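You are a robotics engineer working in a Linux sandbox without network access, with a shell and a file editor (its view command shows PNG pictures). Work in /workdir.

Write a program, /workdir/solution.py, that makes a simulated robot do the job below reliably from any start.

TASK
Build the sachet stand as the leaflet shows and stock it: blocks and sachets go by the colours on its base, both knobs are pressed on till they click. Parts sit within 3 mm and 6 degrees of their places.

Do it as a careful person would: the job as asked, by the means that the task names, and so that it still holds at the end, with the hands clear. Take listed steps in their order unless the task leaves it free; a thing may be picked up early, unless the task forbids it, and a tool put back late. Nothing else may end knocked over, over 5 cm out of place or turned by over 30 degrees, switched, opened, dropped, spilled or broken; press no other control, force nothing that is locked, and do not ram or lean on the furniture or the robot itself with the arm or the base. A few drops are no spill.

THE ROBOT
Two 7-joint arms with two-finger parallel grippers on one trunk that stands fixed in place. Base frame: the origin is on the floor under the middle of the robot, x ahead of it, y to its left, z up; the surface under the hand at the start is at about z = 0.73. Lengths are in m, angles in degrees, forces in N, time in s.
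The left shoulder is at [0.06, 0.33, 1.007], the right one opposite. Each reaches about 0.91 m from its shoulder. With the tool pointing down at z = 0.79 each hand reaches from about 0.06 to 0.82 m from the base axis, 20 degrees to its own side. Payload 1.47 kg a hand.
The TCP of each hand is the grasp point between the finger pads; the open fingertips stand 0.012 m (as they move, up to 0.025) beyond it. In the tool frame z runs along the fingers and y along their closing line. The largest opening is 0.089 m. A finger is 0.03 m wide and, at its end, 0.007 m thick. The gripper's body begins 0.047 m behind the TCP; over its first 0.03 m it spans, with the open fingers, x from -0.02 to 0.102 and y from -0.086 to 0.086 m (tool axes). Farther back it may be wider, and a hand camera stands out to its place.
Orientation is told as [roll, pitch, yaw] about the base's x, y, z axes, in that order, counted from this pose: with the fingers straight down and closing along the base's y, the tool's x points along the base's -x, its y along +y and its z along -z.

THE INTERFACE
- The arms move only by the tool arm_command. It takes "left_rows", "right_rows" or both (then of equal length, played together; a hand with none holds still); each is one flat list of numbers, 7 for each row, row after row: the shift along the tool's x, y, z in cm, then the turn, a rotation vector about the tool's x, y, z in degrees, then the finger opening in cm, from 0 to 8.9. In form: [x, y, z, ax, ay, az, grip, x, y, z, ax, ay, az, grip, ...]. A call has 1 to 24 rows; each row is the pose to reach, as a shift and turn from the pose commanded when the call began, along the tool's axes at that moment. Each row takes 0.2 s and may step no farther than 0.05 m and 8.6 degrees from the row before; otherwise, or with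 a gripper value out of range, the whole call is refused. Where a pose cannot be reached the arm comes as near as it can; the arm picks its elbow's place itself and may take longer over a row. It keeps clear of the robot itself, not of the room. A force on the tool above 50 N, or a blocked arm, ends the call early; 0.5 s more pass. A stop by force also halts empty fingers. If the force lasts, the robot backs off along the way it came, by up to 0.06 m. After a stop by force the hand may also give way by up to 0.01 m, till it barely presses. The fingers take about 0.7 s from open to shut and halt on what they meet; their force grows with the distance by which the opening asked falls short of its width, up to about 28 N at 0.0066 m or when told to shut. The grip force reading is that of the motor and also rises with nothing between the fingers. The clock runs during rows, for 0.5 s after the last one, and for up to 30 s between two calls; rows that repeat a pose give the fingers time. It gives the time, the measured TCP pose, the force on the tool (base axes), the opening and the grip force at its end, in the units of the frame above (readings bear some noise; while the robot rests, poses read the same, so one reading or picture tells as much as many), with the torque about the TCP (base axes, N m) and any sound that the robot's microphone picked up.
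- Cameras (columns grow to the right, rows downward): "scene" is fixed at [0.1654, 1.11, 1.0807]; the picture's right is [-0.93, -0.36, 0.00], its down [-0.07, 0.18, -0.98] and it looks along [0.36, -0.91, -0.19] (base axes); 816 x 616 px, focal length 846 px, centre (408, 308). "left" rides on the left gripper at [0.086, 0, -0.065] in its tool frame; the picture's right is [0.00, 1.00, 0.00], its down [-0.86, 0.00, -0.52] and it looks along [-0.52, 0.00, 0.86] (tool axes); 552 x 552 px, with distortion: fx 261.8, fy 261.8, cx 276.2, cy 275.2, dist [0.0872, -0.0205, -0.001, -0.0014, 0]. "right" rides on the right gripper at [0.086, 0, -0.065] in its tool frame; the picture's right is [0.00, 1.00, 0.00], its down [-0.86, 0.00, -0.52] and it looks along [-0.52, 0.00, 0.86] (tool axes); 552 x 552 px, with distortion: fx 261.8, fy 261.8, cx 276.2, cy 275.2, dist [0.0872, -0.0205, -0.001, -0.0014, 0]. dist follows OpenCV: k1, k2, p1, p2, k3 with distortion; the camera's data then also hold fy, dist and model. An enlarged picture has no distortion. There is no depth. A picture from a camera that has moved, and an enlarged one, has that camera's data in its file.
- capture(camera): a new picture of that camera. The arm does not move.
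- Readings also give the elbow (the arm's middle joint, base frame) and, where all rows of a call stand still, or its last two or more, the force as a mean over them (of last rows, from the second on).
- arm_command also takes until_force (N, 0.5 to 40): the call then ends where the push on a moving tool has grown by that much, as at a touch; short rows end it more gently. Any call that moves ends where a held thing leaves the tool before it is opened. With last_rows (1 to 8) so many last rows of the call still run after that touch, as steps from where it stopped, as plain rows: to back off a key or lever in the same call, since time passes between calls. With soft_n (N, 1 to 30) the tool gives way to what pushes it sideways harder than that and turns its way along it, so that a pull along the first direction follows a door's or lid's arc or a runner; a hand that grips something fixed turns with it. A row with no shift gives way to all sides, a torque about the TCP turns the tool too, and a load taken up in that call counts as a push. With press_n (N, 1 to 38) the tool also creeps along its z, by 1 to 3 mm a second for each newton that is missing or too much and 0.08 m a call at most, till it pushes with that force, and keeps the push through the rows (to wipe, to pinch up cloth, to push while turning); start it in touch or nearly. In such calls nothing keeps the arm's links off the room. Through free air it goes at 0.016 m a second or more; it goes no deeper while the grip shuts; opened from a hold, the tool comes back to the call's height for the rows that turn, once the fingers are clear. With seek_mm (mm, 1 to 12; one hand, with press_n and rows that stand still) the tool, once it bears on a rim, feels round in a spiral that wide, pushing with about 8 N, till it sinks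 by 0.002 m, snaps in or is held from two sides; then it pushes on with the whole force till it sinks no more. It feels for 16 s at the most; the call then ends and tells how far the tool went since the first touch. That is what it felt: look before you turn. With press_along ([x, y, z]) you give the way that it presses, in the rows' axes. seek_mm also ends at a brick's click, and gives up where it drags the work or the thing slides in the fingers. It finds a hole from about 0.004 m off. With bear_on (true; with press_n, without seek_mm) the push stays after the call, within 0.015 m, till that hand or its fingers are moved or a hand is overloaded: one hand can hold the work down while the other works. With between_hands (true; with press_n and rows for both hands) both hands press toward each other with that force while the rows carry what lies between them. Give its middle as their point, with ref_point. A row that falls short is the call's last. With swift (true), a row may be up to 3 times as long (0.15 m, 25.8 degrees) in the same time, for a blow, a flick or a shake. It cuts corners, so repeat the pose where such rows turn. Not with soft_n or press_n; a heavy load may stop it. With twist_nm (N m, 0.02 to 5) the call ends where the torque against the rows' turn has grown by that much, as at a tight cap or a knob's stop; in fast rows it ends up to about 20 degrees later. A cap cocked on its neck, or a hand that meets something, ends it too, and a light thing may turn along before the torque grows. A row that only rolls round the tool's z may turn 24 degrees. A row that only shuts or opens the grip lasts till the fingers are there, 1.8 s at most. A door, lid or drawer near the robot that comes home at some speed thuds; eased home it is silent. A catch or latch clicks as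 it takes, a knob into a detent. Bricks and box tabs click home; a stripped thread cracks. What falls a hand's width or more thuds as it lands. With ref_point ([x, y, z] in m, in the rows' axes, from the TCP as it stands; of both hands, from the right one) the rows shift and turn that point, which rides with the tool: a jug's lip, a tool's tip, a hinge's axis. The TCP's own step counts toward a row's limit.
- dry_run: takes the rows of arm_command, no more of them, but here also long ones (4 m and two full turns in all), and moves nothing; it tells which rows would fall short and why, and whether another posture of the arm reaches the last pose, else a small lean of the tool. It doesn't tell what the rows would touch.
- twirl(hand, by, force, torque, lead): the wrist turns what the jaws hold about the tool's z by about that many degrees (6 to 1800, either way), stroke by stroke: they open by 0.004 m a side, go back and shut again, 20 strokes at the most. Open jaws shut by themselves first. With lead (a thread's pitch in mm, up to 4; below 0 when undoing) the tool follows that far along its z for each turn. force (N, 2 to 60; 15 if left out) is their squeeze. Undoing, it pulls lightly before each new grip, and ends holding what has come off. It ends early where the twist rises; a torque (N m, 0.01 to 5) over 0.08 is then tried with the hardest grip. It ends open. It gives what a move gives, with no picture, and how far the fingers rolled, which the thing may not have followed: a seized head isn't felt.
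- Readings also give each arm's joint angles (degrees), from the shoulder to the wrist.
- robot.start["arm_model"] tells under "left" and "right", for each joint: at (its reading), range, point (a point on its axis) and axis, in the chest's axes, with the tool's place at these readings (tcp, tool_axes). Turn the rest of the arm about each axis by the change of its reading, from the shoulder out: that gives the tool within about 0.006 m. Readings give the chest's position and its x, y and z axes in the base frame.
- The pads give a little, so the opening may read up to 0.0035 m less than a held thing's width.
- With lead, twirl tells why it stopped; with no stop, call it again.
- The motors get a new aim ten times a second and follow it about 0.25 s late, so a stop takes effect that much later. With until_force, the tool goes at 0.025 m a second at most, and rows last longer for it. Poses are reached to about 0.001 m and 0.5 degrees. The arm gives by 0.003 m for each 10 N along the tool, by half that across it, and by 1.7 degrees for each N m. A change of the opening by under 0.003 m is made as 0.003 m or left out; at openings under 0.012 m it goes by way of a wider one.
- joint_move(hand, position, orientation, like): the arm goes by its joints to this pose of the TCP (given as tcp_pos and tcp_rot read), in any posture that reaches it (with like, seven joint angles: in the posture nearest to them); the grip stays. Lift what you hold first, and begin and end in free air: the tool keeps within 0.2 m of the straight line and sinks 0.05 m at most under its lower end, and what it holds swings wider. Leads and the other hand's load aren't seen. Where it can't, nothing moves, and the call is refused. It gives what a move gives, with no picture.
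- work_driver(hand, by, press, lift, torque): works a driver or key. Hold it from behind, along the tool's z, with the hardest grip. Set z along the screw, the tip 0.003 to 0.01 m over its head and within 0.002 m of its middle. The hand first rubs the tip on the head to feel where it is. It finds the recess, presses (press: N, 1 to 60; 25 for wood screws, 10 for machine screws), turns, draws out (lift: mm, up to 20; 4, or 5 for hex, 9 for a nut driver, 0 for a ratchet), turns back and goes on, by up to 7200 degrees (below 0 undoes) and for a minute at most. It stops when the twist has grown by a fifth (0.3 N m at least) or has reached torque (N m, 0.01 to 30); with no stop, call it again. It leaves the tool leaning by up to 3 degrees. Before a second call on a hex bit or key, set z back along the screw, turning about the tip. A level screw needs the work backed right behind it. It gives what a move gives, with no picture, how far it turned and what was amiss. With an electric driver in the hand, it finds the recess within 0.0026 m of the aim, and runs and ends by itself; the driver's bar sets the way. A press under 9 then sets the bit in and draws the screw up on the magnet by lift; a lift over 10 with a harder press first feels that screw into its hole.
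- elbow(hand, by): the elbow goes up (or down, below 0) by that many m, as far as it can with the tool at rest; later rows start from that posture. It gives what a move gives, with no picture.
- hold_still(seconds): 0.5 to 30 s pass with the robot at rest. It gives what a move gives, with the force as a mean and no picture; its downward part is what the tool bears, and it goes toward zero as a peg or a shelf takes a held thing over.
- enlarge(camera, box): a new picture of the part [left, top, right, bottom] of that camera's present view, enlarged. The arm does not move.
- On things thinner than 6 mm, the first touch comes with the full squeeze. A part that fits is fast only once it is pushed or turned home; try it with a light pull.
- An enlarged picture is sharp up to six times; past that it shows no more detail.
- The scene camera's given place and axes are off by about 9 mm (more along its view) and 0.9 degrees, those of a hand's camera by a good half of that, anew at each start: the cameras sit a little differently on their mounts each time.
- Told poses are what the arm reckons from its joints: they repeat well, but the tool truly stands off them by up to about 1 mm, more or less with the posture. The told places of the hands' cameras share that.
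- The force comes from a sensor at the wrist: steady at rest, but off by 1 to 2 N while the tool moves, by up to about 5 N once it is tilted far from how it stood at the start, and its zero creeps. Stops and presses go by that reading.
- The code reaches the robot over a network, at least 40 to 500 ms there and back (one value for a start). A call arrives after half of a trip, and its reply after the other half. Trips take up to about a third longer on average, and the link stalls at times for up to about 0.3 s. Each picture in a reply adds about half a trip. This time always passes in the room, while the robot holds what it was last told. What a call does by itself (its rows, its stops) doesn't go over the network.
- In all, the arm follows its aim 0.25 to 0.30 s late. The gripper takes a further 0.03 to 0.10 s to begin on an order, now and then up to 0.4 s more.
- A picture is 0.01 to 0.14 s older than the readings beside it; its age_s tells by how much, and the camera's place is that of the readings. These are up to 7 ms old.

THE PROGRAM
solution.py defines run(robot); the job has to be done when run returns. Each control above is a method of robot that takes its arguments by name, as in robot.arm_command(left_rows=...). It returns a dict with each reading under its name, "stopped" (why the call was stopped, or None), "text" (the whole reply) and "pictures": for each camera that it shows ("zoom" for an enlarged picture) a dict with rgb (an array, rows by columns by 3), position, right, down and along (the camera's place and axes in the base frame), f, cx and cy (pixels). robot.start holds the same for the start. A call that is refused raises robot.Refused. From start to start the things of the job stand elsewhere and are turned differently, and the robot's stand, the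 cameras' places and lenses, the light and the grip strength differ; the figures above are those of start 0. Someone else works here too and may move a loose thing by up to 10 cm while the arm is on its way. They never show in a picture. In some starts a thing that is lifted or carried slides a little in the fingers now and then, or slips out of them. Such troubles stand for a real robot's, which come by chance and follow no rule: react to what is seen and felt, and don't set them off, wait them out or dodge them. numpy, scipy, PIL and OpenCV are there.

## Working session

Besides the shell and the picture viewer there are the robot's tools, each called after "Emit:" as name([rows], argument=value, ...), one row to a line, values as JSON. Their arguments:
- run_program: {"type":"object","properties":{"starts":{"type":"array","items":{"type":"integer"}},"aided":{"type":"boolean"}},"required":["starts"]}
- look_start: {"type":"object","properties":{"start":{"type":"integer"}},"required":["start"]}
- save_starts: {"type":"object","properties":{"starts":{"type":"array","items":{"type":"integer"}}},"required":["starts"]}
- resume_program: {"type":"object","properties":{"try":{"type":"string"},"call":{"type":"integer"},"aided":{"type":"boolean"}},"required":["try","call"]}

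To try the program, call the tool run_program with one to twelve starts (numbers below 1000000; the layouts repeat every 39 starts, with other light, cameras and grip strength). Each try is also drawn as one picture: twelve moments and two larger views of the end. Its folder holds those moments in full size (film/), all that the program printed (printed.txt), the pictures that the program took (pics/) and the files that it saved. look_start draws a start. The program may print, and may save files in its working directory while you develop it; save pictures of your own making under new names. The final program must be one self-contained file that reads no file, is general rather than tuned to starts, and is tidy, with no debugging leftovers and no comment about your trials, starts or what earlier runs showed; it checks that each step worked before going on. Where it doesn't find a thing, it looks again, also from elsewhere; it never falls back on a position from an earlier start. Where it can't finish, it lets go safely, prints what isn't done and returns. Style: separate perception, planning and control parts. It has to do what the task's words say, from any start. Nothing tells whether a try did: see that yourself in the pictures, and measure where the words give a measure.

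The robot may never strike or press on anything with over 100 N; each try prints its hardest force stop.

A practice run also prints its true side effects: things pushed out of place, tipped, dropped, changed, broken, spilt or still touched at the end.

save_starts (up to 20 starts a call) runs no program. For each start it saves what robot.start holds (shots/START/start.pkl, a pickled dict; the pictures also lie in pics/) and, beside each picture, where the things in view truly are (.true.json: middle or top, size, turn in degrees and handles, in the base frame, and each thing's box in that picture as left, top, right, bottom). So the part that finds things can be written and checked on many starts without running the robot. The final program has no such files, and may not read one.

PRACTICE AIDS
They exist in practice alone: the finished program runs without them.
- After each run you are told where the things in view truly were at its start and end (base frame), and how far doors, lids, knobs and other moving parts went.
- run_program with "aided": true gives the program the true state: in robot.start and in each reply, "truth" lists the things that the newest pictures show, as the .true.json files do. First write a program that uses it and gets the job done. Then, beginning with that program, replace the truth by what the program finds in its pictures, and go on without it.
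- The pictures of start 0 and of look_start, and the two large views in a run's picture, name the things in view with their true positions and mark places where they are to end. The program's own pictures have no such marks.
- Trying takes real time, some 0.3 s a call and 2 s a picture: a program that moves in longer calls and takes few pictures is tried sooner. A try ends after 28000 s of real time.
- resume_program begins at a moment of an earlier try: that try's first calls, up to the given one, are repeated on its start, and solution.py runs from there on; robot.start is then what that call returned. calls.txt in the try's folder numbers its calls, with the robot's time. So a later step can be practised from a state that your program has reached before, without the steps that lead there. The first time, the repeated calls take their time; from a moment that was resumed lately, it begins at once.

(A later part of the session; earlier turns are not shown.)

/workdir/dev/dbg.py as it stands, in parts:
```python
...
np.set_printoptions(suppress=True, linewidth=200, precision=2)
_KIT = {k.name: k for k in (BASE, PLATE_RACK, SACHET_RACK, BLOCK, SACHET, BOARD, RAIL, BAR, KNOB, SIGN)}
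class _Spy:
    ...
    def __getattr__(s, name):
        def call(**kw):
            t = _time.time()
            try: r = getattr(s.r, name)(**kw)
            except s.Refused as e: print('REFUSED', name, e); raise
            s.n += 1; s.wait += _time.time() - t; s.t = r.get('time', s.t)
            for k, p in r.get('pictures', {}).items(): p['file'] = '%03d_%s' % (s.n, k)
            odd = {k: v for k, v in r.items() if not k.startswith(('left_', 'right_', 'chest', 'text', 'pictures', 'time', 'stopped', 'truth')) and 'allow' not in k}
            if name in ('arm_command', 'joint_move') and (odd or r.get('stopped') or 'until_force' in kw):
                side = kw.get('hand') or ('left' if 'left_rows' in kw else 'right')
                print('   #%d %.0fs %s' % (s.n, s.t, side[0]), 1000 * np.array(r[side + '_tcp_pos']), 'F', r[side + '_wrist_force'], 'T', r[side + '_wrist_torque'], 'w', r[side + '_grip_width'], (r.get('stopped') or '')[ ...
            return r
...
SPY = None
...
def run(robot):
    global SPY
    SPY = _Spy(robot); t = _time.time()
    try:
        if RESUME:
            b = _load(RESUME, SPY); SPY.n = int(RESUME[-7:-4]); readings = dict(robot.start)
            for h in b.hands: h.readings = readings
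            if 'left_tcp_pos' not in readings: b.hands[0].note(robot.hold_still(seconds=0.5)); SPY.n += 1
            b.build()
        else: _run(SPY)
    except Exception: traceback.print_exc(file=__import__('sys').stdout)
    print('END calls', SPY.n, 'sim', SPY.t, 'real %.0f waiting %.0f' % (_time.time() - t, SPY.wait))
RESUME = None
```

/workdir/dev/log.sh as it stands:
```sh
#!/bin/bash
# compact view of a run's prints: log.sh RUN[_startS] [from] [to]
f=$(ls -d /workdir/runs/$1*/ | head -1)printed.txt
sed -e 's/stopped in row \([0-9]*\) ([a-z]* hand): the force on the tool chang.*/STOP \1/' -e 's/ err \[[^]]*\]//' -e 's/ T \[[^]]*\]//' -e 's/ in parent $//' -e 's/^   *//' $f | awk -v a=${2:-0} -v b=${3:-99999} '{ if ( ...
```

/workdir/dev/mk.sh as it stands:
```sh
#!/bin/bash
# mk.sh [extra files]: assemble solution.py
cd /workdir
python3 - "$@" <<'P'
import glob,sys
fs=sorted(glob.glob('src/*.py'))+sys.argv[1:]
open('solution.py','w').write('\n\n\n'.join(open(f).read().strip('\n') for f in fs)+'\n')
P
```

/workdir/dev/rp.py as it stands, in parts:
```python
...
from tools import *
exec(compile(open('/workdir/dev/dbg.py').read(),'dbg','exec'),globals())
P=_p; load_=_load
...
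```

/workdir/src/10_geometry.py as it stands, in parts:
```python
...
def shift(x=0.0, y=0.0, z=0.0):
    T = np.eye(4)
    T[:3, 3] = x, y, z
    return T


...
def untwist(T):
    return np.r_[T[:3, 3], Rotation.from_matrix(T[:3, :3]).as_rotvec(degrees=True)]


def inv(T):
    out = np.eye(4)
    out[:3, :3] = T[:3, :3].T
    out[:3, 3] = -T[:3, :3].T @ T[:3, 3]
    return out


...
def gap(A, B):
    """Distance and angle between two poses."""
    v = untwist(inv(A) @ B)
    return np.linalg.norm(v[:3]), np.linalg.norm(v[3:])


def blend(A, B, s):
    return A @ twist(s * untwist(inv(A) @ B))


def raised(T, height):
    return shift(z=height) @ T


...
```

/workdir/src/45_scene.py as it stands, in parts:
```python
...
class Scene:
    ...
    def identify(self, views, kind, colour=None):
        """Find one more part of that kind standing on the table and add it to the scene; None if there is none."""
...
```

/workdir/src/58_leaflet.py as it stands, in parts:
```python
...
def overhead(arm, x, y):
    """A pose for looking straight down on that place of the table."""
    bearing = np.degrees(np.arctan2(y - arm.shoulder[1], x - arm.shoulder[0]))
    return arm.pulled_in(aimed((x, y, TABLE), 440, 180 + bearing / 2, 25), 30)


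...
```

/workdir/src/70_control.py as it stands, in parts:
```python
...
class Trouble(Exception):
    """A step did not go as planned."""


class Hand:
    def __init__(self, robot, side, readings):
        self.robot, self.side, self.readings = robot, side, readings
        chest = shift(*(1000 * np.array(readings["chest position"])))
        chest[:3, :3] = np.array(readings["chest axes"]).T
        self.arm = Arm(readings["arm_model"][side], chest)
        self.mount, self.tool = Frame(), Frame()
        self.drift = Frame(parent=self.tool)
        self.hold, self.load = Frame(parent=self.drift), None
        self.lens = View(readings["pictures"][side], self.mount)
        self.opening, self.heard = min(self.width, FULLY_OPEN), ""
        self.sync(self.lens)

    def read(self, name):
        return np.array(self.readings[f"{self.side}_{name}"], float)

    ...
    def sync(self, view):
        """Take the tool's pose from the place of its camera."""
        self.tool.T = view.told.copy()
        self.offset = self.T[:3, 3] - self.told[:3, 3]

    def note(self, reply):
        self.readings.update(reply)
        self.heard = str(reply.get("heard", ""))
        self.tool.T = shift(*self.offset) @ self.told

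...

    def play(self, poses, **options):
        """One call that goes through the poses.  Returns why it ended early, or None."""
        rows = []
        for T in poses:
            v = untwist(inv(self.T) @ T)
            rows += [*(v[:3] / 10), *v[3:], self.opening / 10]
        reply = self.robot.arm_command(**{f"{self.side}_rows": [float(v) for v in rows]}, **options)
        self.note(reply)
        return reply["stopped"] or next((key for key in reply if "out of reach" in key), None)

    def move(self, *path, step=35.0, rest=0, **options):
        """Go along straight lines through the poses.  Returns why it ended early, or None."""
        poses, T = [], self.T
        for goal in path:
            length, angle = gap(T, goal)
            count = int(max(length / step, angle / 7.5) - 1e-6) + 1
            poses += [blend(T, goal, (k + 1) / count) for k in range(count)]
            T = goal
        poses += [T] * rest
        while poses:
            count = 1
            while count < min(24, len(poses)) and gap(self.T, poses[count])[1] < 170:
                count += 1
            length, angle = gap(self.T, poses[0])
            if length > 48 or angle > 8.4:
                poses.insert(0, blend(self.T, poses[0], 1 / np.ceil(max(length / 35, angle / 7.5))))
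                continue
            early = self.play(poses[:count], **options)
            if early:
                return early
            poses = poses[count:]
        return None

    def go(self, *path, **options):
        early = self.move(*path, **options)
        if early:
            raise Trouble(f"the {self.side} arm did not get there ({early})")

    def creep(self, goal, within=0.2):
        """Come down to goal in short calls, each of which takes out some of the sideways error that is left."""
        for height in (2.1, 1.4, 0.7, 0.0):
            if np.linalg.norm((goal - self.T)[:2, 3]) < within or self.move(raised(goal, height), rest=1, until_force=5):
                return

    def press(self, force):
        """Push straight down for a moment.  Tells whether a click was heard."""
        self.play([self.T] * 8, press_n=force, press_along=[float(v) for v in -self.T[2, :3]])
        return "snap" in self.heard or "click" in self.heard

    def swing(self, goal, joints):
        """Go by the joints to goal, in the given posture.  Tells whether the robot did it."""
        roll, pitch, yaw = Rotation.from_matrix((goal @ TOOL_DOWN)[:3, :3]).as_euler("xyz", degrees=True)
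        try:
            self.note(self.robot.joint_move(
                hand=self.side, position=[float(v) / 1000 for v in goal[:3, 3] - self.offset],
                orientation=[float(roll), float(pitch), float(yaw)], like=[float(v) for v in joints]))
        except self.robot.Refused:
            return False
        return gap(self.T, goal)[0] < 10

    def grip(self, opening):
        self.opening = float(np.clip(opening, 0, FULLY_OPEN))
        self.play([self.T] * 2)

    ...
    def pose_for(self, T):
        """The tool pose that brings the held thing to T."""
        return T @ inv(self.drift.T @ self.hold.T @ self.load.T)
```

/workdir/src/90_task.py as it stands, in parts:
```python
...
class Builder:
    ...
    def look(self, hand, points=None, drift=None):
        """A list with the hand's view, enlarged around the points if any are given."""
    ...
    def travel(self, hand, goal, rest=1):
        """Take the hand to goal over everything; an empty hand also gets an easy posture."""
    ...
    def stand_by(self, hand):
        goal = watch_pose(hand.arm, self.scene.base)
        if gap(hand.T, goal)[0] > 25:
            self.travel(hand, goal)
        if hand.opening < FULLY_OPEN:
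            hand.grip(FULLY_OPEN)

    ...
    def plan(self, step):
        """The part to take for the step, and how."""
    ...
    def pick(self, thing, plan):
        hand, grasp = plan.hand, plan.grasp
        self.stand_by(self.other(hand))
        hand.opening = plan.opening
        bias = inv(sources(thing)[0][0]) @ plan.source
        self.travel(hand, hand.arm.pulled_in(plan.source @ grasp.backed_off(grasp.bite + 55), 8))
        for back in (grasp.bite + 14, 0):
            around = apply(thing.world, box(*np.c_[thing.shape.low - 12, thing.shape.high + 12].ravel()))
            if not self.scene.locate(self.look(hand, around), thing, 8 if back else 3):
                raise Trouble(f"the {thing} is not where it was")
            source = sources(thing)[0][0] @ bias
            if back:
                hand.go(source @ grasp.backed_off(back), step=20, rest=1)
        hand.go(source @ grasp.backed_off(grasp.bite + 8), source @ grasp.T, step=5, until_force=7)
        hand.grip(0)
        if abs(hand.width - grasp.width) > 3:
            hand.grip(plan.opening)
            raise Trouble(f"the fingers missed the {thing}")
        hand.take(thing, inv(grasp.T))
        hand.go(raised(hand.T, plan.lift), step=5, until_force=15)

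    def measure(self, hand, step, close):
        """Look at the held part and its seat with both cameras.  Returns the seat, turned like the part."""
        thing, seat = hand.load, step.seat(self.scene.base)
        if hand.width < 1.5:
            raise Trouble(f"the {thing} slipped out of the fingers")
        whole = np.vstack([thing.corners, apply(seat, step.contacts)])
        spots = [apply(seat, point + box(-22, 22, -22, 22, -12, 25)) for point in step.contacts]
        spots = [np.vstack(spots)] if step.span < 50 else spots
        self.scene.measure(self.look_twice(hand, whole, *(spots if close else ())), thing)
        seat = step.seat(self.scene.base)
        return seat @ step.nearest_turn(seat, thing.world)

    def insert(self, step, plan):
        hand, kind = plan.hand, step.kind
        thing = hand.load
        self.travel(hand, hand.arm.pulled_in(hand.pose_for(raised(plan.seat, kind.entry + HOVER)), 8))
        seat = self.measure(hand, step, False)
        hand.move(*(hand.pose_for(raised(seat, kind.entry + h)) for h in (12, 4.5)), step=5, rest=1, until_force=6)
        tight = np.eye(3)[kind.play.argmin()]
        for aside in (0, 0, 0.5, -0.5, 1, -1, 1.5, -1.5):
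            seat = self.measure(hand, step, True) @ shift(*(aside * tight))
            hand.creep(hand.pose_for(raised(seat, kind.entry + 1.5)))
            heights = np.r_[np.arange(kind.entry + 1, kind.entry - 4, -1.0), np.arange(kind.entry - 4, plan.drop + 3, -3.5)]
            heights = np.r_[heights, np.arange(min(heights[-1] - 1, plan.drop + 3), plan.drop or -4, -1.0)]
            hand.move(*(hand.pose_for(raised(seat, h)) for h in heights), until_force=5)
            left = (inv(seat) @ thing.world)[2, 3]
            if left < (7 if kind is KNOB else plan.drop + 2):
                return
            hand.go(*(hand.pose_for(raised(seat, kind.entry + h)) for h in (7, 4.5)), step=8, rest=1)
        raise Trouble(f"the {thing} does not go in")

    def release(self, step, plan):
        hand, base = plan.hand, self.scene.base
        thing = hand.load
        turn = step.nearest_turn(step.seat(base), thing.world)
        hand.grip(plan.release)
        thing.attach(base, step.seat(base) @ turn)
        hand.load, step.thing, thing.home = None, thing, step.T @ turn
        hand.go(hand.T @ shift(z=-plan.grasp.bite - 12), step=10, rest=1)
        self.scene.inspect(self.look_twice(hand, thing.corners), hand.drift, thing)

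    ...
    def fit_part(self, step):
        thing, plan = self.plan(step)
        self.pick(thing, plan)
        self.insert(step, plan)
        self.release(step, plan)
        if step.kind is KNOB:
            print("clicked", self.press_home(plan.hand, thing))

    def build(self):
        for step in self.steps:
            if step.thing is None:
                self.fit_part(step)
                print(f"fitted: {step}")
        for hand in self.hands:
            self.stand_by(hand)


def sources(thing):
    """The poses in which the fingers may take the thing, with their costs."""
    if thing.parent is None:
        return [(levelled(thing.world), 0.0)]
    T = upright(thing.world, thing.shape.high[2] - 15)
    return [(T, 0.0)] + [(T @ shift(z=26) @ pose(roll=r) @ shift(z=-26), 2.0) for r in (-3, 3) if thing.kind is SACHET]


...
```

Emit:
resume_program(try="016_start0", call=60)

```text
start 0: the program ran to its end; ended at 177 s after 56 calls; force stops 0; side effects: none; picture: runs/017_start0/film.png
truly, at the start (base frame, m): stand base middle [0.587, 0.039, 0.738], turned -83.0 degrees; end board middle [0.527, 0.272, 0.816], turned 0.0 degrees; side rail middle [0.595, 0.348, 0.755], turned 0.0 degrees; end board middle [0.663, 0.272, 0.816], turned 0.0 degrees; side rail middle [0.595, 0.31, 0.755], turned 0.0 degrees; top bar middle [0.459, 0.063, 0.736], turned -82.0 degrees; drinks sign middle [0.595, 0.234, 0.758], turned 0.0 degrees; sachet block middle [0.716, -0.056, 0.748], turned 6.0 degrees; lime sachet middle [0.58, -0.235, 0.775], turned -90.0 degrees; lime sachet middle [0.682, -0.235, 0.775], turned -90.0 degrees; sachet block middle [0.455, -0.145, 0.748], turned -12.0 degrees; cherry sachet middle [0.509,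 -0.235, 0.775], turned -90.0 degrees; cherry sachet middle [0.611, -0.235, 0.775], turned -90.0 degrees; sachet block middle [0.644, -0.151, 0.748], turned -3.0 degrees; plum sachet middle [0.543, -0.235, 0.775], turned -90.0 degrees; plum sachet middle [0.645, -0.235, 0.775], turned -90.0 degrees
truly, at the end (base frame, m): stand base middle [0.587, 0.039, 0.738], turned -83.0 degrees; end board middle [0.527, 0.272, 0.816], turned 0.0 degrees; side rail middle [0.595, 0.348, 0.755], turned 0.0 degrees; end board middle [0.663, 0.272, 0.816], turned 0.0 degrees; side rail middle [0.595, 0.31, 0.755], turned 0.0 degrees; top bar middle [0.459, 0.063, 0.736], turned -82.0 degrees; drinks sign middle [0.595, 0.234, 0.758], turned 0.0 degrees; sachet block middle [0.716, -0.056, 0.748], turned 6.0 degrees; lime sachet middle [0.58, -0.235, 0.775], turned -90.0 degrees; lime sachet middle [0.682, -0.235, 0.775], turned -90.0 degrees; sachet block middle [0.455, -0.145, 0.748], turned -12.0 degrees; cherry sachet middle [0.509, -0.235, 0.775], turned -90.0 degrees; cherry sachet middle [0.611, -0.235, 0.775], turned -90.0 degrees; sachet block middle [0.595, -0.026, 0.759], turned 8.0 degrees; plum sachet middle [0.543, -0.235, 0.775], turned -90.0 degrees; plum sachet middle [0.645, -0.235, 0.775], turned -90.0 degrees
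  34.3  14.6  87.5  -9.6  59.4 -62.5]
C
cmd [-0. -0.  1.] err [ 0.13 -0.19  0.4 ] rot [0. 0. 0.] [ 18.2  34.4  14.6  87.6  -9.6  59.3 -62.4]
cmd [-0. -0.  2.] err [-0.08 -0.12  0.3 ] rot [0. 0. 0.] [ 18.2  34.4  14.5  87.6  -9.7  59.1 -62.4]
cmd [-0. -0.  3.] err [ 0.13 -0.19  0.5 ] rot [0. 0. 0.] [ 18.2  34.5  14.5  87.7  -9.7  59.  -62.4]
cmd [-0. -0.  4.] err [-0.05 -0.32  0.6 ] rot [0. 0. 0.] [ 18.2  34.6  14.5  87.8  -9.7  58.8 -62.4]
cmd [-0. -0.  5.] err [ 0.25 -0.28  0.7 ] rot [0. 0. 0.] [ 18.2  34.6  14.5  87.9  -9.7  58.7 -62.4]
cmd [-0. -0.  6.] err [ 0.04 -0.21  0.6 ] rot [0. 0. 0.] [ 18.2  34.7  14.5  87.9  -9.8  58.6 -62.3]
cmd [-0. -0.  7.] err [-0.03 -0.42  0.6 ] rot [0. 0. 0.] [ 18.2  34.8  14.5  88.   -9.8  58.4 -62.3]
cmd [-0. -0.  8.] err [ 0.44 -0.16  0.6 ] rot [0. 0. 0.] [ 18.2  34.8  14.5  88.1  -9.8  58.3 -62.3]
C2
cmd [-0. -0.  9.] err [0.51 0.05 0.1 ] rot [0. 0. 0.] [ 18.2  34.9  14.5  88.1  -9.8  58.2 -62.3]
cmd [-0. -0. 10.] err [ 0.17 -0.4  -0.4 ] rot [0. 0. 0.] [ 18.2  34.9  14.5  88.2  -9.8  58.2 -62.3]
cmd [-0. -0. 11.] err [ 0.06 -0.32  0.5 ] rot [0. 0. 0.] [ 18.2  35.1  14.4  88.2  -9.9  57.9 -62.3]
cmd [-0. -0. 12.] err [ 0.35 -0.18  0.5 ] rot [0. 0. 0.] [ 18.2  35.1  14.4  88.3  -9.9  57.8 -62.2]
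cmd [-0. -0. 13.] err [ 0.28 -0.39  0.5 ] rot [0. 0. 0.] [ 18.2  35.2  14.4  88.3  -9.9  57.7 -62.2]
cmd [-0. -0. 14.] err [ 0.39 -0.48  0.4 ] rot [0. 0. 0.] [ 18.2  35.3  14.4  88.4 -10.   57.5 -62.2]
D
cmd [-0. -0.  6.] err [-0.05 -0.32  0.4 ] rot [0. 0. 0.] [ 18.2  34.7  14.5  87.9  -9.8  58.6 -62.3]
cmd [-0. -0. 14.] err [0.51 0.14 0.6 ] rot [0. 0. 0.] [ 18.2  35.4  14.4  88.3 -10.   57.6 -62.2]
cmd [-0. -0.  6.] err [ 0.24 -0.18  0.4 ] rot [0. 0. 0.] [ 18.1  34.7  14.6  88.   -9.8  58.6 -62.3]
cmd [-0. -0. 14.] err [ 0.63 -0.04  0.8 ] rot [0. 0. 0.] [ 18.2  35.4  14.5  88.3 -10.   57.6 -62.2]
cmd [-0. -0.  6.] err [0.3  0.13 0.4 ] rot [0. 0. 0.] [ 18.1  34.8  14.6  87.8  -9.8  58.6 -62.3]
cmd [-0. -0. 14.] err [ 0.52  0.04 -0.  ] rot [0. 0. 0.] [ 18.2  35.4  14.5  88.2 -10.   57.7 -62.2]
cmd [-0. -0.  6.] err [0.51 0.06 0.5 ] rot [0. 0. 0.] [ 18.1  34.8  14.6  87.9  -9.9  58.6 -62.3]
cmd [-0. -0. 14.] err [-0.09  0.06  0.1 ] rot [0. 0. 0.] [ 18.1  35.4  14.5  88.2 -10.   57.7 -62.2]
E
cmd [-0. -0. 14.] err [-0.09  0.06 -0.1 ] rot [0. 0. 0.] [ 18.1  35.3  14.5  88.2 -10.   57.7 -62.2]
cmd [-0. -0. 14.] err [-0.09  0.06 -0.1 ] rot [0. 0. 0.] [ 18.1  35.3  14.5  88.2 -10.   57.7 -62.2]
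END calls 61 sim 113.4 real 18 waiting 0
```

```bash
cd /workdir; cat runs/017_start0/printed.txt
```

```text
A
cmd [0. 0. 0.] err [ 0.  -0.   0.1] rot [0. 0. 0.] [ 18.2  34.3  14.5  87.5  -9.6  59.4 -62.5]
cmd [0. 0. 0.] err [ 0.  -0.   0.1] rot [0. 0. 0.] [ 18.2  34.3  14.5  87.5  -9.6  59.4 -62.5]
cmd [0. 0. 0.] err [ 0.  -0.   0.1] rot [0. 0. 0.] [ 18.2  34.3  14.5  87.5  -9.6  59.4 -62.5]
B
cmd [0.3 0.  0. ] err [-0.3 -0.   0.1] rot [0. 0. 0.] [ 18.2  34.3  14.5  87.5  -9.6  59.4 -62.5]
cmd [0.6 0.  0. ] err [ 0.56 -0.35 -0.  ] rot [0. 0. 0.] [ 18.3  34.3  14.6  87.4  -9.6  59.4 -62.4]
cmd [0.9 0.  0. ] err [ 0.06 -0.37 -0.  ] rot [0. 0. 0.] [ 18.3  34.3  14.6  87.4  -9.6  59.4 -62.4]
cmd [1.2 0.  0. ] err [-0.25 -0.28 -0.  ] rot [0. 0. 0.] [ 18.3  34.3  14.6  87.4  -9.6  59.4 -62.4]
cmd [1.5 0.  0. ] err [-0.55 -0.28 -0.  ] rot [0. 0. 0.] [ 18.3  34.3  14.6  87.4  -9.6  59.4 -62.4]
cmd [1.8 0.  0. ] err [ 0.08 -0.45  0.5 ] rot [0. 0. 0.] [ 18.4  34.4  14.6  87.4  -9.6  59.4 -62.3]
cmd [2.1 0.  0. ] err [-0.22 -0.45  0.5 ] rot [0. 0. 0.] [ 18.4  34.4  14.6  87.4  -9.6  59.4 -62.3]
cmd [2.4 0.  0. ] err [-0.52 -0.45  0.5 ] rot [0. 0. 0.] [ 18.4  34.4  14.6  87.4  -9.6  59.4 -62.3]
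cmd [2.1 0.  0. ] err [-0.22 -0.45  0.5 ] rot [0. 0. 0.] [ 18.4  34.4  14.6  87.4  -9.6  59.4 -62.3]
cmd [1.8 0.  0. ] err [ 0.08 -0.45  0.5 ] rot [0. 0. 0.] [ 18.4  34.4  14.6  87.4  -9.6  59.4 -62.3]
cmd [1.5 0.  0. ] err [ 0.38 -0.45  0.5 ] rot [0. 0. 0.] [ 18.4  34.4  14.6  87.4  -9.6  59.4 -62.3]
cmd [1.2 0.  0. ] err [-0.04 -0.35  0.1 ] rot [0. 0. 0.] [ 18.3  34.3  14.6  87.4  -9.6  59.4 -62.4]
cmd [0.9 0.  0. ] err [ 0.26 -0.35  0.1 ] rot [0. 0. 0.] [ 18.3  34.3  14.6  87.4  -9.6  59.4 -62.4]
cmd [0.6 0.  0. ] err [ 0.56 -0.35  0.1 ] rot [0. 0. 0.] [ 18.3  34.3  14.6  87.4  -9.6  59.4 -62.4]
cmd [0.3 0.  0. ] err [-0.33  0.2   0.2 ] rot [0. 0. 0.] [ 18.2  34.3  14.6  87.5  -9.6  59.4 -62.5]
cmd [-0.  0.  0.] err [-0.03  0.2   0.1 ] rot [0. 0. 0.] [ 18.2  34.3  14.6  87.5  -9.6  59.4 -62.5]
B2
cmd [-0.   0.3  0. ] err [-0.03 -0.1   0.1 ] rot [0. 0. 0.] [ 18.2  34.3  14.6  87.5  -9.6  59.4 -62.5]
cmd [-0.   0.6  0. ] err [0.29 0.25 0.1 ] rot [0. 0. 0.] [ 18.2  34.5  14.5  87.1  -9.6  59.5 -62.5]
cmd [-0.   0.9  0. ] err [ 0.29 -0.05  0.2 ] rot [0. 0. 0.] [ 18.2  34.5  14.5  87.2  -9.6  59.5 -62.5]
cmd [-0.   1.2  0. ] err [ 0.29 -0.35  0.2 ] rot [0. 0. 0.] [ 18.2  34.5  14.5  87.2  -9.6  59.5 -62.5]
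cmd [-0.   1.5  0. ] err [ 0.29 -0.65  0.2 ] rot [0. 0. 0.] [ 18.2  34.5  14.5  87.2  -9.6  59.5 -62.5]
cmd [-0.   1.8  0. ] err [0.44 0.18 0.2 ] rot [0. 0. 0.] [ 18.3  34.7  14.5  86.8  -9.7  59.7 -62.5]
cmd [-0.   1.5  0. ] err [0.45 0.38 0.2 ] rot [0. 0. 0.] [ 18.3  34.7  14.5  86.8  -9.7  59.6 -62.5]
cmd [-0.   1.2  0. ] err [ 0.26 -0.16  0.  ] rot [0. 0. 0.] [ 18.2  34.5  14.5  87.2  -9.6  59.5 -62.5]
cmd [-0.   0.9  0. ] err [ 0.25  0.24 -0.1 ] rot [0. 0. 0.] [ 18.2  34.5  14.5  87.2  -9.6  59.5 -62.5]
cmd [-0.   0.6  0. ] err [ 0.25  0.54 -0.1 ] rot [0. 0. 0.] [ 18.2  34.5  14.5  87.2  -9.6  59.5 -62.5]
cmd [-0.   0.3  0. ] err [ 0.  -0.3  0.3] rot [0. 0. 0.] [ 18.2  34.3  14.6  87.5  -9.6  59.4 -62.5]
cmd [-0. -0.  0.] err [0.09 0.11 0.3 ] rot [0. 0. 0.] [ 18.2  34.3  14.6  87.5  -9.6  59.4 -62.5]
C
cmd [-0. -0.  1.] err [ 0.13 -0.19  0.4 ] rot [0. 0. 0.] [ 18.2  34.4  14.6  87.6  -9.6  59.3 -62.4]
cmd [-0. -0.  2.] err [-0.08 -0.12  0.3 ] rot [0. 0. 0.] [ 18.2  34.4  14.5  87.6  -9.7  59.1 -62.4]
cmd [-0. -0.  3.] err [ 0.13 -0.19  0.5 ] rot [0. 0. 0.] [ 18.2  34.5  14.5  87.7  -9.7  59.  -62.4]
cmd [-0. -0.  4.] err [-0.05 -0.32  0.6 ] rot [0. 0. 0.] [ 18.2  34.6  14.5  87.8  -9.7  58.8 -62.4]
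cmd [-0. -0.  5.] err [ 0.25 -0.28  0.7 ] rot [0. 0. 0.] [ 18.2  34.6  14.5  87.9  -9.7  58.7 -62.4]
cmd [-0. -0.  6.] err [ 0.04 -0.21  0.6 ] rot [0. 0. 0.] [ 18.2  34.7  14.5  87.9  -9.8  58.6 -62.3]
cmd [-0. -0.  7.] err [-0.03 -0.42  0.6 ] rot [0. 0. 0.] [ 18.2  34.8  14.5  88.   -9.8  58.4 -62.3]
cmd [-0. -0.  8.] err [ 0.44 -0.16  0.6 ] rot [0. 0. 0.] [ 18.2  34.8  14.5  88.1  -9.8  58.3 -62.3]
C2
cmd [-0. -0.  9.] err [0.51 0.05 0.1 ] rot [0. 0. 0.] [ 18.2  34.9  14.5  88.1  -9.8  58.2 -62.3]
cmd [-0. -0. 10.] err [ 0.17 -0.4  -0.4 ] rot [0. 0. 0.] [ 18.2  34.9  14.5  88.2  -9.8  58.2 -62.3]
cmd [-0. -0. 11.] err [ 0.06 -0.32  0.5 ] rot [0. 0. 0.] [ 18.2  35.1  14.4  88.2  -9.9  57.9 -62.3]
cmd [-0. -0. 12.] err [ 0.35 -0.18  0.5 ] rot [0. 0. 0.] [ 18.2  35.1  14.4  88.3  -9.9  57.8 -62.2]
cmd [-0. -0. 13.] err [ 0.28 -0.39  0.5 ] rot [0. 0. 0.] [ 18.2  35.2  14.4  88.3  -9.9  57.7 -62.2]
cmd [-0. -0. 14.] err [ 0.39 -0.48  0.4 ] rot [0. 0. 0.] [ 18.2  35.3  14.4  88.4 -10.   57.5 -62.2]
D
cmd [-0. -0.  6.] err [-0.05 -0.32  0.4 ] rot [0. 0. 0.] [ 18.2  34.7  14.5  87.9  -9.8  58.6 -62.3]
cmd [-0. -0. 14.] err [0.51 0.14 0.6 ] rot [0. 0. 0.] [ 18.2  35.4  14.4  88.3 -10.   57.6 -62.2]
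cmd [-0. -0.  6.] err [ 0.24 -0.18  0.4 ] rot [0. 0. 0.] [ 18.1  34.7  14.6  88.   -9.8  58.6 -62.3]
cmd [-0. -0. 14.] err [ 0.63 -0.04  0.8 ] rot [0. 0. 0.] [ 18.2  35.4  14.5  88.3 -10.   57.6 -62.2]
cmd [-0. -0.  6.] err [0.3  0.13 0.4 ] rot [0. 0. 0.] [ 18.1  34.8  14.6  87.8  -9.8  58.6 -62.3]
cmd [-0. -0. 14.] err [ 0.52  0.04 -0.  ] rot [0. 0. 0.] [ 18.2  35.4  14.5  88.2 -10.   57.7 -62.2]
cmd [-0. -0.  6.] err [0.51 0.06 0.5 ] rot [0. 0. 0.] [ 18.1  34.8  14.6  87.9  -9.9  58.6 -62.3]
cmd [-0. -0. 14.] err [-0.09  0.06  0.1 ] rot [0. 0. 0.] [ 18.1  35.4  14.5  88.2 -10.   57.7 -62.2]
E
cmd [-0. -0. 14.] err [-0.09  0.06 -0.1 ] rot [0. 0. 0.] [ 18.1  35.3  14.5  88.2 -10.   57.7 -62.2]
cmd [-0. -0. 14.] err [-0.09  0.06 -0.1 ] rot [0. 0. 0.] [ 18.1  35.3  14.5  88.2 -10.   57.7 -62.2]
END calls 61 sim 113.4 real 18 waiting 0
```

```bash
cd /workdir; cat > dev/ed.py <<'E'
def sub(f,a,b,n=1):
    f='/workdir/'+f; s=open(f).read(); assert s.count(a)>=1,(f,a)
    if n==1: assert s.count(a)==1,(f,a,s.count(a))
    open(f,'w').write(s.replace(a,b))
def between(f,a,b,new):
    """replace from a (inclusive) up to b (exclusive; None: to the end)"""
    f='/workdir/'+f; s=open(f).read(); assert s.count(a)==1,(f,a,s.count(a)); i=s.index(a); j=len(s) if b is None else s.index(b,i+1)
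    open(f,'w').write(s[:i]+new+s[j:])
E
PYTHONPATH=dev python3 - <<'E'
from ed import *
f='src/70_control.py'
sub(f,'''        self.sync(self.lens)
''','''        self.sync(self.lens)
        self.aim = self.T
''')
between(f,'    def play(','    def go(','''    def play(self, poses, **options):
        """One call that goes through the poses.  Returns why it ended early, or None."""
        rows = []
        for T in poses:
            v = untwist(inv(self.aim) @ T)
            rows += [*(v[:3] / 10), *v[3:], self.opening / 10]
        reply = self.robot.arm_command(**{f"{self.side}_rows": [float(v) for v in rows]}, **options)
        self.note(reply)
        early = reply["stopped"] or next((key for key in reply if "out of reach" in key), None)
        if early:
            passed = [blend(A, B, s) for A, B in zip([self.aim, *poses], poses) for s in (0.25, 0.5, 0.75, 1)]
            poses = [min(passed, key=lambda T: sum(gap(T, self.T)))]
        # The joints stick and slip about their aim, so only a share of a small miss is taken as lasting.
        length, angle = gap(poses[-1], self.T)
        self.aim = blend(poses[-1], self.T, 0.3 if length < 1.3 and angle < 0.5 else 1.0)
        return early

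    def move(self, *path, step=35.0, rest=0, **options):
        """Go along straight lines through the poses.  Returns why it ended early, or None."""
        poses, T = [], self.aim
        for goal in path:
            length, angle = gap(T, goal)
            count = int(max(length / step, angle / 7.5) - 1e-6) + 1
            poses += [blend(T, goal, (k + 1) / count) for k in range(count)]
            T = goal
        poses += [T] * rest
        while poses:
            count = 1
            while count < min(24, len(poses)) and gap(self.aim, poses[count])[1] < 170:
                count += 1
            length, angle = gap(self.aim, poses[0])
            if length > 48 or angle > 8.4:
                poses.insert(0, blend(self.aim, poses[0], 1 / np.ceil(max(length / 35, angle / 7.5))))
                continue
            early = self.play(poses[:count], **options)
            if early:
                return early
            poses = poses[count:]
        return None

''')
between(f,'    def creep(','    def press(','')
sub(f,'self.play([self.T] * 8,','self.play([self.aim] * 8,')
sub(f,'self.play([self.T] * 2)','self.play([self.aim] * 2)')
sub(f,'''            return False
        return gap''','''            return False
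        self.aim = self.T
        return gap''')
sub(f,'''    """A step did not go as planned."""
''','''    """A step did not go as planned."""


class Lost(Trouble):
    """A thing is not where it was believed to be."""

    def __init__(self, thing, how):
        super().__init__(f"the {thing} {how}")
        self.thing = thing
''')
f='src/90_task.py'
sub(f,'''            hand.creep(hand.pose_for(raised(seat, kind.entry + 1.5)))
            heights = np.r_[np.arange(kind.entry + 1, kind''','''            heights = np.r_[np.arange(kind.entry + 3, kind''')
sub(f,'raise Trouble(f"the {thing} is not where it was")','raise Lost(thing, "is not where it was")')
sub(f,'raise Trouble(f"the fingers missed the {thing}")','raise Lost(thing, "was not between the fingers")')
sub(f,'raise Trouble(f"the {thing} slipped out of the fingers")','raise Lost(thing, "slipped out of the fingers")')
sub(f,'hand.go(raised(hand.T, plan.lift)','hand.go(raised(hand.aim, plan.lift)')
sub(f,'hand.go(hand.T @ shift(z=-plan','hand.go(hand.aim @ shift(z=-plan')
between(f,'    def build(','def sources(','''    def find_again(self, thing):
        x, y, _ = thing.middle
        self.scene.things.remove(thing)
        views = []
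        for hand in self.hands:
            hand.load = None
            self.stand_by(hand)
        for hand in self.hands:
            self.travel(hand, overhead(hand.arm, x, y))
            views += self.look(hand)
            self.stand_by(hand)
            views += self.look(hand)
        if not self.scene.identify(views, thing.kind, thing.colour):
            raise Trouble(f"the {thing} is not to be found")

    def build(self):
        for step in self.steps:
            while step.thing is None:
                try:
                    self.fit_part(step)
                    print(f"fitted: {step}")
                except Lost as lost:
                    print(lost)
                    self.find_again(lost.thing)
        for hand in self.hands:
            self.stand_by(hand)


''')
f='dev/dbg.py'
sub(f,"'T', r[side + '_wrist_torque'], ","")
sub(f,"(r.get('stopped') or '')[:60]","(r.get('stopped') or '').replace('stopped in row', 'STOP').replace('the force on the tool changed', '')[:(8 if 'was asked' in (r.get('stopped') or '') else 90)]")
sub(f,"    print('END calls'","    print('\\n' * 3000 + 'END calls'")
E
grep -n "END calls" dev/dbg.py; dev/mk.sh dev/dbg.py; python3 -c "import solution"
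```

```text
90:    print('\n' * 3000 + 'END calls', SPY.n, 'sim', SPY.t, 'real %.0f waiting %.0f' % (_time.time() - t, SPY.wait))
```

```bash
cd /workdir; PYTHONPATH=dev python3 - <<'E'
from ed import *
f='dev/dbg.py'
sub(f,"    print('\\n' * 3000 + 'END calls', SPY.n, 'sim', SPY.t, 'real %.0f waiting %.0f' % (_time.time() - t, SPY.wait))","    print('END calls', SPY.n, 'sim', SPY.t, 'real %.0f waiting %.0f' % (_time.time() - t, SPY.wait))\n    _print('; '.join(l[:110] for l in _said if not l.startswith((' ', '==', 'fitted', 'Traceback')))[-900:], '| fitted', sum(l.startswith('fitted') for l in _said))")
sub(f,"traceback.print_exc(file=__import__('sys').stdout)","[print(l) for l in traceback.format_exc().splitlines()]")
sub(f,"_KIT = {","""import builtins
_print, _said = builtins.print, []
def print(*a, **k):
    if SPY is None: return _print(*a, **k)
    line = ' '.join(str(v) for v in a); _said.append(line)
    with open('log.txt', 'a') as f: f.write(line + '\\n')
_KIT = {""")
sub('dev/log.sh','printed.txt','log.txt')
E
dev/mk.sh dev/dbg.py; python3 -c "import solution"
```

```text
(no output)
```

Emit:
run_program(starts=[0,3,4,6])

```text
start 0: the program ran to its end; ended at 683 s after 483 calls; force stops 0; side effects: none; picture: runs/018_start0/film.png
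truly, at the start (base frame, m): stand base middle [0.587, 0.039, 0.738], turned -83.0 degrees; end board middle [0.527, 0.272, 0.816], turned 0.0 degrees; side rail middle [0.595, 0.348, 0.755], turned 0.0 degrees; end board middle [0.663, 0.272, 0.816], turned 0.0 degrees; side rail middle [0.595, 0.31, 0.755], turned 0.0 degrees; top bar middle [0.459, 0.063, 0.736], turned -82.0 degrees; drinks sign middle [0.595, 0.234, 0.758], turned 0.0 degrees; sachet block middle [0.716, -0.056, 0.748], turned 6.0 degrees; lime sachet middle [0.58, -0.235, 0.775], turned -90.0 degrees; lime sachet middle [0.682, -0.235, 0.775], turned -90.0 degrees; sachet block middle [0.455, -0.145, 0.748], turned -12.0 degrees; cherry sachet middle [0.509, -0.235, 0.775], turned -90.0 degrees; cherry sachet middle [0.611, -0.235, 0.775], turned -90.0 degrees; sachet block middle [0.644, -0.151, 0.748], turned -3.0 degrees; plum sachet middle [0.543, -0.235, 0.775], turned -90.0 degrees; plum sachet middle [0.645, -0.235, 0.775], turned -90.0 degrees
truly, at the end (base frame, m): stand base middle [0.587, 0.039, 0.738], turned -82.0 degrees; end board middle [0.601, -0.065, 0.817], turned 8.0 degrees; side rail middle [0.545, 0.034, 0.766], turned -82.0 degrees; end board middle [0.573, 0.143, 0.817], turned 8.0 degrees; side rail middle [0.628, 0.045, 0.766], turned -82.0 degrees; top bar middle [0.587, 0.039, 0.877], turned -82.0 degrees; drinks sign middle [0.587, 0.04, 0.898], turned -82.0 degrees; sachet block middle [0.578, 0.105, 0.759], turned 8.0 degrees; lime sachet middle [0.576, 0.119, 0.786], turned -172.0 degrees; lime sachet middle [0.58, 0.092, 0.786], turned -173.0 degrees; sachet block middle [0.587, 0.039, 0.759], turned 8.0 degrees; cherry sachet middle [0.589, 0.024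, 0.786], turned 8.0 degrees; cherry sachet middle [0.585, 0.051, 0.786], turned 8.0 degrees; sachet block middle [0.596, -0.026, 0.759], turned 7.0 degrees; plum sachet middle [0.597, -0.04, 0.786], turned 8.0 degrees; plum sachet middle [0.594, -0.011, 0.786], turned 7.0 degrees
clicked True; clicked True; END calls 483 sim 683.4 real 483 waiting 353 | fitted 17

start 3: the program ran to its end; ended at 142 s after 92 calls; force stops 0; side effects: st bin plum is still touched; picture: runs/018_start3/film.png
truly, at the start (base frame, m): stand base middle [0.496, -0.045, 0.738], turned -87.0 degrees; end board middle [0.427, 0.172, 0.816], turned 0.0 degrees; side rail middle [0.495, 0.248, 0.755], turned 0.0 degrees; end board middle [0.563, 0.172, 0.816], turned 0.0 degrees; side rail middle [0.495, 0.21, 0.755], turned 0.0 degrees; top bar middle [0.379, -0.057, 0.736], turned 101.0 degrees; drinks sign middle [0.495, 0.134, 0.758], turned 0.0 degrees; sachet block middle [0.65, -0.271, 0.748], turned 83.0 degrees; lime sachet middle [0.48, -0.335, 0.775], turned -90.0 degrees; lime sachet middle [0.582, -0.335, 0.775], turned -90.0 degrees; sachet block middle [0.337, -0.303, 0.748], turned 62.0 degrees; cherry sachet middle [0.409, -0.335, 0.775], turned -90.0 degrees; cherry sachet middle [0.511, -0.335, 0.775], turned -90.0 degrees; sachet block middle [0.483, -0.237, 0.748], turned 163.0 degrees; plum sachet middle [0.443, -0.335, 0.775], turned -90.0 degrees; plum sachet middle [0.545, -0.335, 0.775], turned -90.0 degrees
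truly, at the end (base frame, m): stand base middle [0.496, -0.045, 0.738], turned -87.0 degrees; end board middle [0.427, 0.172, 0.816], turned 0.0 degrees; side rail middle [0.495, 0.248, 0.755], turned 0.0 degrees; end board middle [0.563, 0.172, 0.816], turned 0.0 degrees; side rail middle [0.495, 0.21, 0.755], turned 0.0 degrees; top bar middle [0.379, -0.057, 0.736], turned 101.0 degrees; drinks sign middle [0.495, 0.134, 0.758], turned 0.0 degrees; sachet block middle [0.65, -0.271, 0.748], turned 83.0 degrees; lime sachet middle [0.48, -0.335, 0.775], turned -90.0 degrees; lime sachet middle [0.582, -0.335, 0.775], turned -90.0 degrees; sachet block middle [0.337, -0.303, 0.748], turned 62.0 degrees; cherry sachet middle [0.409, -0.335, 0.775], turned -90.0 degrees; cherry sachet middle [0.511, -0.335, 0.775], turned -90.0 degrees; sachet block middle [0.5, -0.11, 0.768], turned -177.0 degrees; plum sachet middle [0.443, -0.335, 0.775], turned -90.0 degrees; plum sachet middle [0.545, -0.335, 0.775], turned -90.0 degrees
<run_path>.Trouble: the blue block does not go in; END calls 92 sim 142.0 real 133 waiting 70 | fitted 0

start 4: the program ran to its end; ended at 387 s after 256 calls; force stops 0; side effects: none; picture: runs/018_start4/film.png
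truly, at the start (base frame, m): stand base middle [0.562, -0.041, 0.738], turned -90.0 degrees; end board middle [0.477, 0.172, 0.816], turned 0.0 degrees; side rail middle [0.545, 0.248, 0.755], turned 0.0 degrees; end board middle [0.613, 0.172, 0.816], turned 0.0 degrees; side rail middle [0.545, 0.21, 0.755], turned 0.0 degrees; top bar middle [0.413, -0.015, 0.736], turned -65.0 degrees; drinks sign middle [0.545, 0.134, 0.758], turned 0.0 degrees; sachet block middle [0.714, -0.255, 0.748], turned -31.0 degrees; lime sachet middle [0.53, -0.335, 0.775], turned -90.0 degrees; lime sachet middle [0.632, -0.335, 0.775], turned -90.0 degrees; sachet block middle [0.418, -0.245, 0.748], turned -160.0 degrees; cherry sachet middle [0.459, -0.335, 0.775], turned -90.0 degrees; cherry sachet middle [0.561, -0.335, 0.775], turned -90.0 degrees; sachet block middle [0.601, -0.23, 0.748], turned -17.0 degrees; plum sachet middle [0.493, -0.335, 0.775], turned -90.0 degrees; plum sachet middle [0.595, -0.335, 0.775], turned -90.0 degrees
truly, at the end (base frame, m): stand base middle [0.562, -0.041, 0.738], turned -90.0 degrees; end board middle [0.477, 0.172, 0.816], turned 0.0 degrees; side rail middle [0.545, 0.248, 0.755], turned 0.0 degrees; end board middle [0.613, 0.172, 0.816], turned 0.0 degrees; side rail middle [0.545, 0.21, 0.755], turned 0.0 degrees; top bar middle [0.413, -0.015, 0.736], turned -65.0 degrees; drinks sign middle [0.545, 0.134, 0.758], turned 0.0 degrees; sachet block middle [0.562, 0.025, 0.759], turned 0.0 degrees; lime sachet middle [0.563, 0.011, 0.786], turned 0.0 degrees; lime sachet middle [0.563, 0.038, 0.786], turned 0.0 degrees; sachet block middle [0.562, -0.041, 0.759], turned -179.0 degrees; cherry sachet middle [0.562, -0.029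, 0.786], turned 1.0 degrees; cherry sachet middle [0.562, -0.053, 0.786], turned 0.0 degrees; sachet block middle [0.562, -0.106, 0.759], turned 0.0 degrees; plum sachet middle [0.563, -0.119, 0.786], turned 0.0 degrees; plum sachet middle [0.563, -0.094, 0.786], turned 0.0 degrees
<run_path>.Trouble: the right arm has no free way; END calls 256 sim 386.8 real 269 waiting 182 | fitted 9

start 6: the program ran to its end; ended at 289 s after 152 calls; force stops 0; side effects: st bin lime is still touched; picture: runs/018_start6/film.png
truly, at the start (base frame, m): stand base middle [0.552, 0.039, 0.738], turned -79.0 degrees; end board middle [0.477, 0.272, 0.816], turned 0.0 degrees; side rail middle [0.545, 0.348, 0.755], turned 0.0 degrees; end board middle [0.613, 0.272, 0.816], turned 0.0 degrees; side rail middle [0.545, 0.31, 0.755], turned 0.0 degrees; top bar middle [0.417, 0.041, 0.736], turned -85.0 degrees; drinks sign middle [0.545, 0.234, 0.758], turned 0.0 degrees; sachet block middle [0.698, -0.193, 0.748], turned -104.0 degrees; lime sachet middle [0.529, -0.235, 0.775], turned -90.0 degrees; lime sachet middle [0.631, -0.235, 0.775], turned -90.0 degrees; sachet block middle [0.382, -0.236, 0.748], turned -90.0 degrees; cherry sachet middle [0.459, -0.235, 0.775], turned -90.0 degrees; cherry sachet middle [0.561, -0.235, 0.775], turned -90.0 degrees; sachet block middle [0.561, -0.147, 0.748], turned -174.0 degrees; plum sachet middle [0.493, -0.235, 0.775], turned -90.0 degrees; plum sachet middle [0.595, -0.235, 0.775], turned -90.0 degrees
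truly, at the end (base frame, m): stand base middle [0.552, 0.039, 0.738], turned -79.0 degrees; end board middle [0.477, 0.272, 0.816], turned 0.0 degrees; side rail middle [0.545, 0.348, 0.755], turned 0.0 degrees; end board middle [0.613, 0.272, 0.816], turned 0.0 degrees; side rail middle [0.545, 0.31, 0.755], turned 0.0 degrees; top bar middle [0.417, 0.041, 0.736], turned -85.0 degrees; drinks sign middle [0.545, 0.234, 0.758], turned 0.0 degrees; sachet block middle [0.54, 0.104, 0.768], turned 11.0 degrees; lime sachet middle [0.529, -0.235, 0.775], turned -90.0 degrees; lime sachet middle [0.631, -0.235, 0.775], turned -90.0 degrees; sachet block middle [0.552, 0.039, 0.759], turned 11.0 degrees; cherry sachet middle [0.459, -0.235, 0.775], turned -90.0 degrees; cherry sachet middle [0.561, -0.235, 0.775], turned -90.0 degrees; sachet block middle [0.564, -0.026, 0.759], turned -169.0 degrees; plum sachet middle [0.493, -0.235, 0.775], turned -90.0 degrees; plum sachet middle [0.595, -0.235, 0.775], turned -90.0 degrees
<run_path>.Trouble: the green block does not go in; END calls 152 sim 289.1 real 198 waiting 127 | fitted 2
```

```bash
cd /workdir; dev/log.sh 018_start3 33 100 | cut -c1-200 | head -48; echo; dev/log.sh 018_start6 95 125 | cut -c1-200 | head -24
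```

```text
fit_034_locate 0.1s blue_block:365/1.00 True
at (482.9 -237.6 729.3 | -0.0 -0.0 162.8)
fit_036_locate 0.1s blue_block:363/1.00 True
at (482.7 -237.7 729.0 | -0.0 -0.0 162.8)
#37 90s r [ 482.8 -238.4  756. ] F [0.1, -0.4, 0.1] w 0.0888  
#39 94s r [ 482.5 -238.2  776.5] F [0.0, -0.3, -0.8] w 0.0739  
fit_043_measure 0.8s base:836/0.75 blue_block:771/0.96 True
miss (1.2 -1.0 29.7 | 0.0 -0.1 -0.3) hold (-0.1 -0.8 0.8 | 0.1 -0.2 0.3) drift (1.6 -0.6 1.3 | 0.1 0.0 -0.0) base (494.8 -43.4 728.3 | 0.1 -0.0 93.1)
#44 99s r [ 500.2 -111.2  776.5] F [-0.1, 0.1, -0.6] w 0.0739  
fit_048_measure 1.0s base:942/0.73 blue_block:1068/0.98 True
miss (-0.3 -0.2 9.6 | -0.0 0.0 -0.2) hold (-0.1 -0.8 0.8 | -0.0 -0.2 0.1) drift (1.7 -0.5 1.2 | 0.1 0.0 -0.0) base (494.8 -43.2 728.3 | 0.1 -0.0 93.2)
#49 103s r [ 500.9 -110.8  772.1] F [-0.3, 0.0, 0.5] w 0.0739 STOP 8 ( 
fit_054_measure 1.0s base:938/0.75 blue_block:1061/0.98 True
miss (0.3 -0.1 9.3 | -0.1 0.0 0.3) hold (-0.1 -0.8 0.8 | -0.0 -0.2 0.0) drift (1.7 -0.5 1.3 | 0.1 0.0 -0.0) base (494.8 -43.2 728.4 | 0.1 -0.0 93.1)
#55 108s r [ 500.4 -110.9  772.2] F [-0.3, -0.3, 0.8] w 0.0739 STOP 9 ( 
fit_060_measure 1.0s base:942/0.75 blue_block:1065/0.98 True
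miss (0.1 -0.2 9.5 | -0.1 -0.0 -0.2) hold (-0.1 -0.8 0.8 | -0.0 -0.2 0.1) drift (1.6 -0.5 1.2 | 0.1 0.0 -0.0) base (494.8 -43.3 728.3 | 0.1 -0.0 93.1)
#61 114s r [ 499.5 -111.3  771.8] F [-0.1, -0.2, -0.3] w 0.0739 STOP 8 ( 
fit_066_measure 1.2s base:939/0.76 blue_block:1064/0.98 True
miss (0.6 -0.1 9.4 | -0.2 -0.3 0.0) hold (-0.1 -0.8 0.8 | -0.0 -0.2 0.0) drift (1.6 -0.6 1.1 | 0.1 0.0 -0.0) base (494.6 -43.2 728.4 | 0.1 -0.0 93.0)
#67 119s r [ 500.2 -111.7  771.4] F [0.2, 0.0, -0.4] w 0.0739 STOP 9 ( 
fit_072_measure 1.0s base:947/0.74 blue_block:1067/0.98 True
miss (-0.2 0.3 9.9 | -0.2 -0.1 -0.0) hold (-0.1 -0.8 0.8 | -0.0 -0.2 0.1) drift (1.7 -0.5 1.1 | 0.1 0.0 -0.0) base (494.6 -43.2 728.4 | 0.1 -0.0 93.0)
#73 124s r [ 499.5 -110.7  772.1] F [0.3, 0.0, 0.5] w 0.0739 STOP 9 ( 
fit_078_measure 1.1s base:946/0.75 blue_block:1064/0.98 True
miss (1.1 0.6 9.8 | -0.2 -0.1 -0.0) hold (-0.1 -0.8 0.8 | -0.0 -0.2 0.0) drift (1.6 -0.5 1.1 | 0.1 0.0 -0.0) base (494.6 -43.3 728.3 | 0.1 -0.0 93.0)
#79 130s r [ 501.5 -110.8  772.1] F [0.2, 0.1, 0.3] w 0.0739 STOP 9 ( 
fit_084_measure 1.3s base:938/0.75 blue_block:1085/0.98 True
miss (-0.1 -0.1 9.2 | -0.2 -0.2 -0.2) hold (-0.0 -0.9 0.8 | 0.1 -0.1 0.2) drift (1.8 -0.7 1.2 | 0.1 0.0 -0.0) base (494.6 -43.3 728.3 | 0.1 -0.0 93.0)
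#85 135s r [ 499.  -111.7  771.9] F [-0.3, 0.3, -0.2] w 0.0739 STOP 9 ( 
fit_090_measure 1.2s base:941/0.76 blue_block:1061/0.98 True
miss (1.7 0.4 9.3 | -0.4 0.3 0.0) hold (-0.1 -0.8 0.8 | -0.0 -0.1 0.1) drift (1.6 -0.6 1.2 | 0.1 0.0 -0.0) base (494.6 -43.2 728.4 | 0.1 -0.0 93.1)
#91 141s r [ 501.4 -110.5  772.1] F [0.1, -0.1, 0.7] w 0.0739 STOP 8 ( 
Traceback (most recent call last):
File "solution.py", line 1781, in run
else: _run(SPY)
~~~~^^^^^
File "solution.py", line 1685, in run
builder.build()
~~~~~~~~~~~~~^^
File "solution.py", line 1661, in build
self.fit_part(step)
~~~~~~~~~~~~~^^^^^^
File "solution.py", line 1637, in fit_part
self.insert(step, plan)
~~~~~~~~~~~^^^^^^^^^^^^
File "solution.py", line 1608, in insert
raise Trouble(f"the {thing} does not go in")

fit_095_locate 0.1s green_block:363/0.99 True
at (697.2 -191.5 729.5 | -0.0 -0.0 76.3)
#96 204s r [ 696.4 -191.2  757.3] F [0.3, 0.1, 0.1] w 0.0888  
#98 208s r [ 696.2 -191.4  777.5] F [-0.1, 0.0, -0.1] w 0.074  
fit_103_measure 1.1s base:800/0.74 red_block:144/0.88 green_block:801/0.99 blue_block:131/0.99 True
miss (1.6 -0.5 28.1 | 0.3 -0.4 -0.1) hold (-0.1 -0.6 0.8 | 0.2 -0.2 0.2) drift (0.9 -0.5 0.9 | 0.0 -0.0 -0.0) base (550.8 39.9 729.2 | -0.0 -0.0 101.1)
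#104 222s r [539.1 103.2 778.5] F [0.0, 0.1, -0.2] w 0.074  
fit_108_measure 1.3s base:979/0.83 red_block:228/0.91 green_block:1000/0.98 blue_block:37/0.73 True
miss (0.5 -0.5 9.6 | -0.1 0.3 0.4) hold (-0.2 -0.7 0.9 | -0.1 -0.2 -0.2) drift (1.3 -0.1 0.5 | -0.1 -0.1 -0.0) base (551.5 40.3 729.5 | 0.0 0.0 101.0)
#109 229s r [539.6 103.7 773.5] F [-0.4, -0.2, 0.7] w 0.074 STOP 9 ( 
fit_114_measure 1.3s base:979/0.83 red_block:251/0.95 green_block:997/0.98 blue_block:41/0.76 True
miss (0.6 0.6 9.2 | 0.2 -0.4 -0.0) hold (-0.1 -0.6 0.9 | -0.1 -0.2 -0.3) drift (1.1 -0.2 0.4 | -0.1 -0.0 -0.0) base (551.4 40.3 729.6 | 0.0 -0.0 101.0)
#115 238s r [540.6 103.5 773.9] F [-0.6, 0.1, 1.1] w 0.074 STOP 10  
fit_120_measure 1.3s base:981/0.83 red_block:302/0.94 green_block:1000/0.98 blue_block:41/0.76 True
miss (0.7 -0.0 9.3 | 0.2 -0.2 0.0) hold (-0.1 -0.6 0.9 | -0.1 -0.2 -0.3) drift (1.2 0.1 0.5 | -0.1 -0.0 -0.0) base (551.5 40.3 729.5 | 0.0 0.0 101.0)
#121 246s r [539.2 102.6 773.2] F [-0.1, 0.1, 0.3] w 0.074 STOP 9 ( 
```

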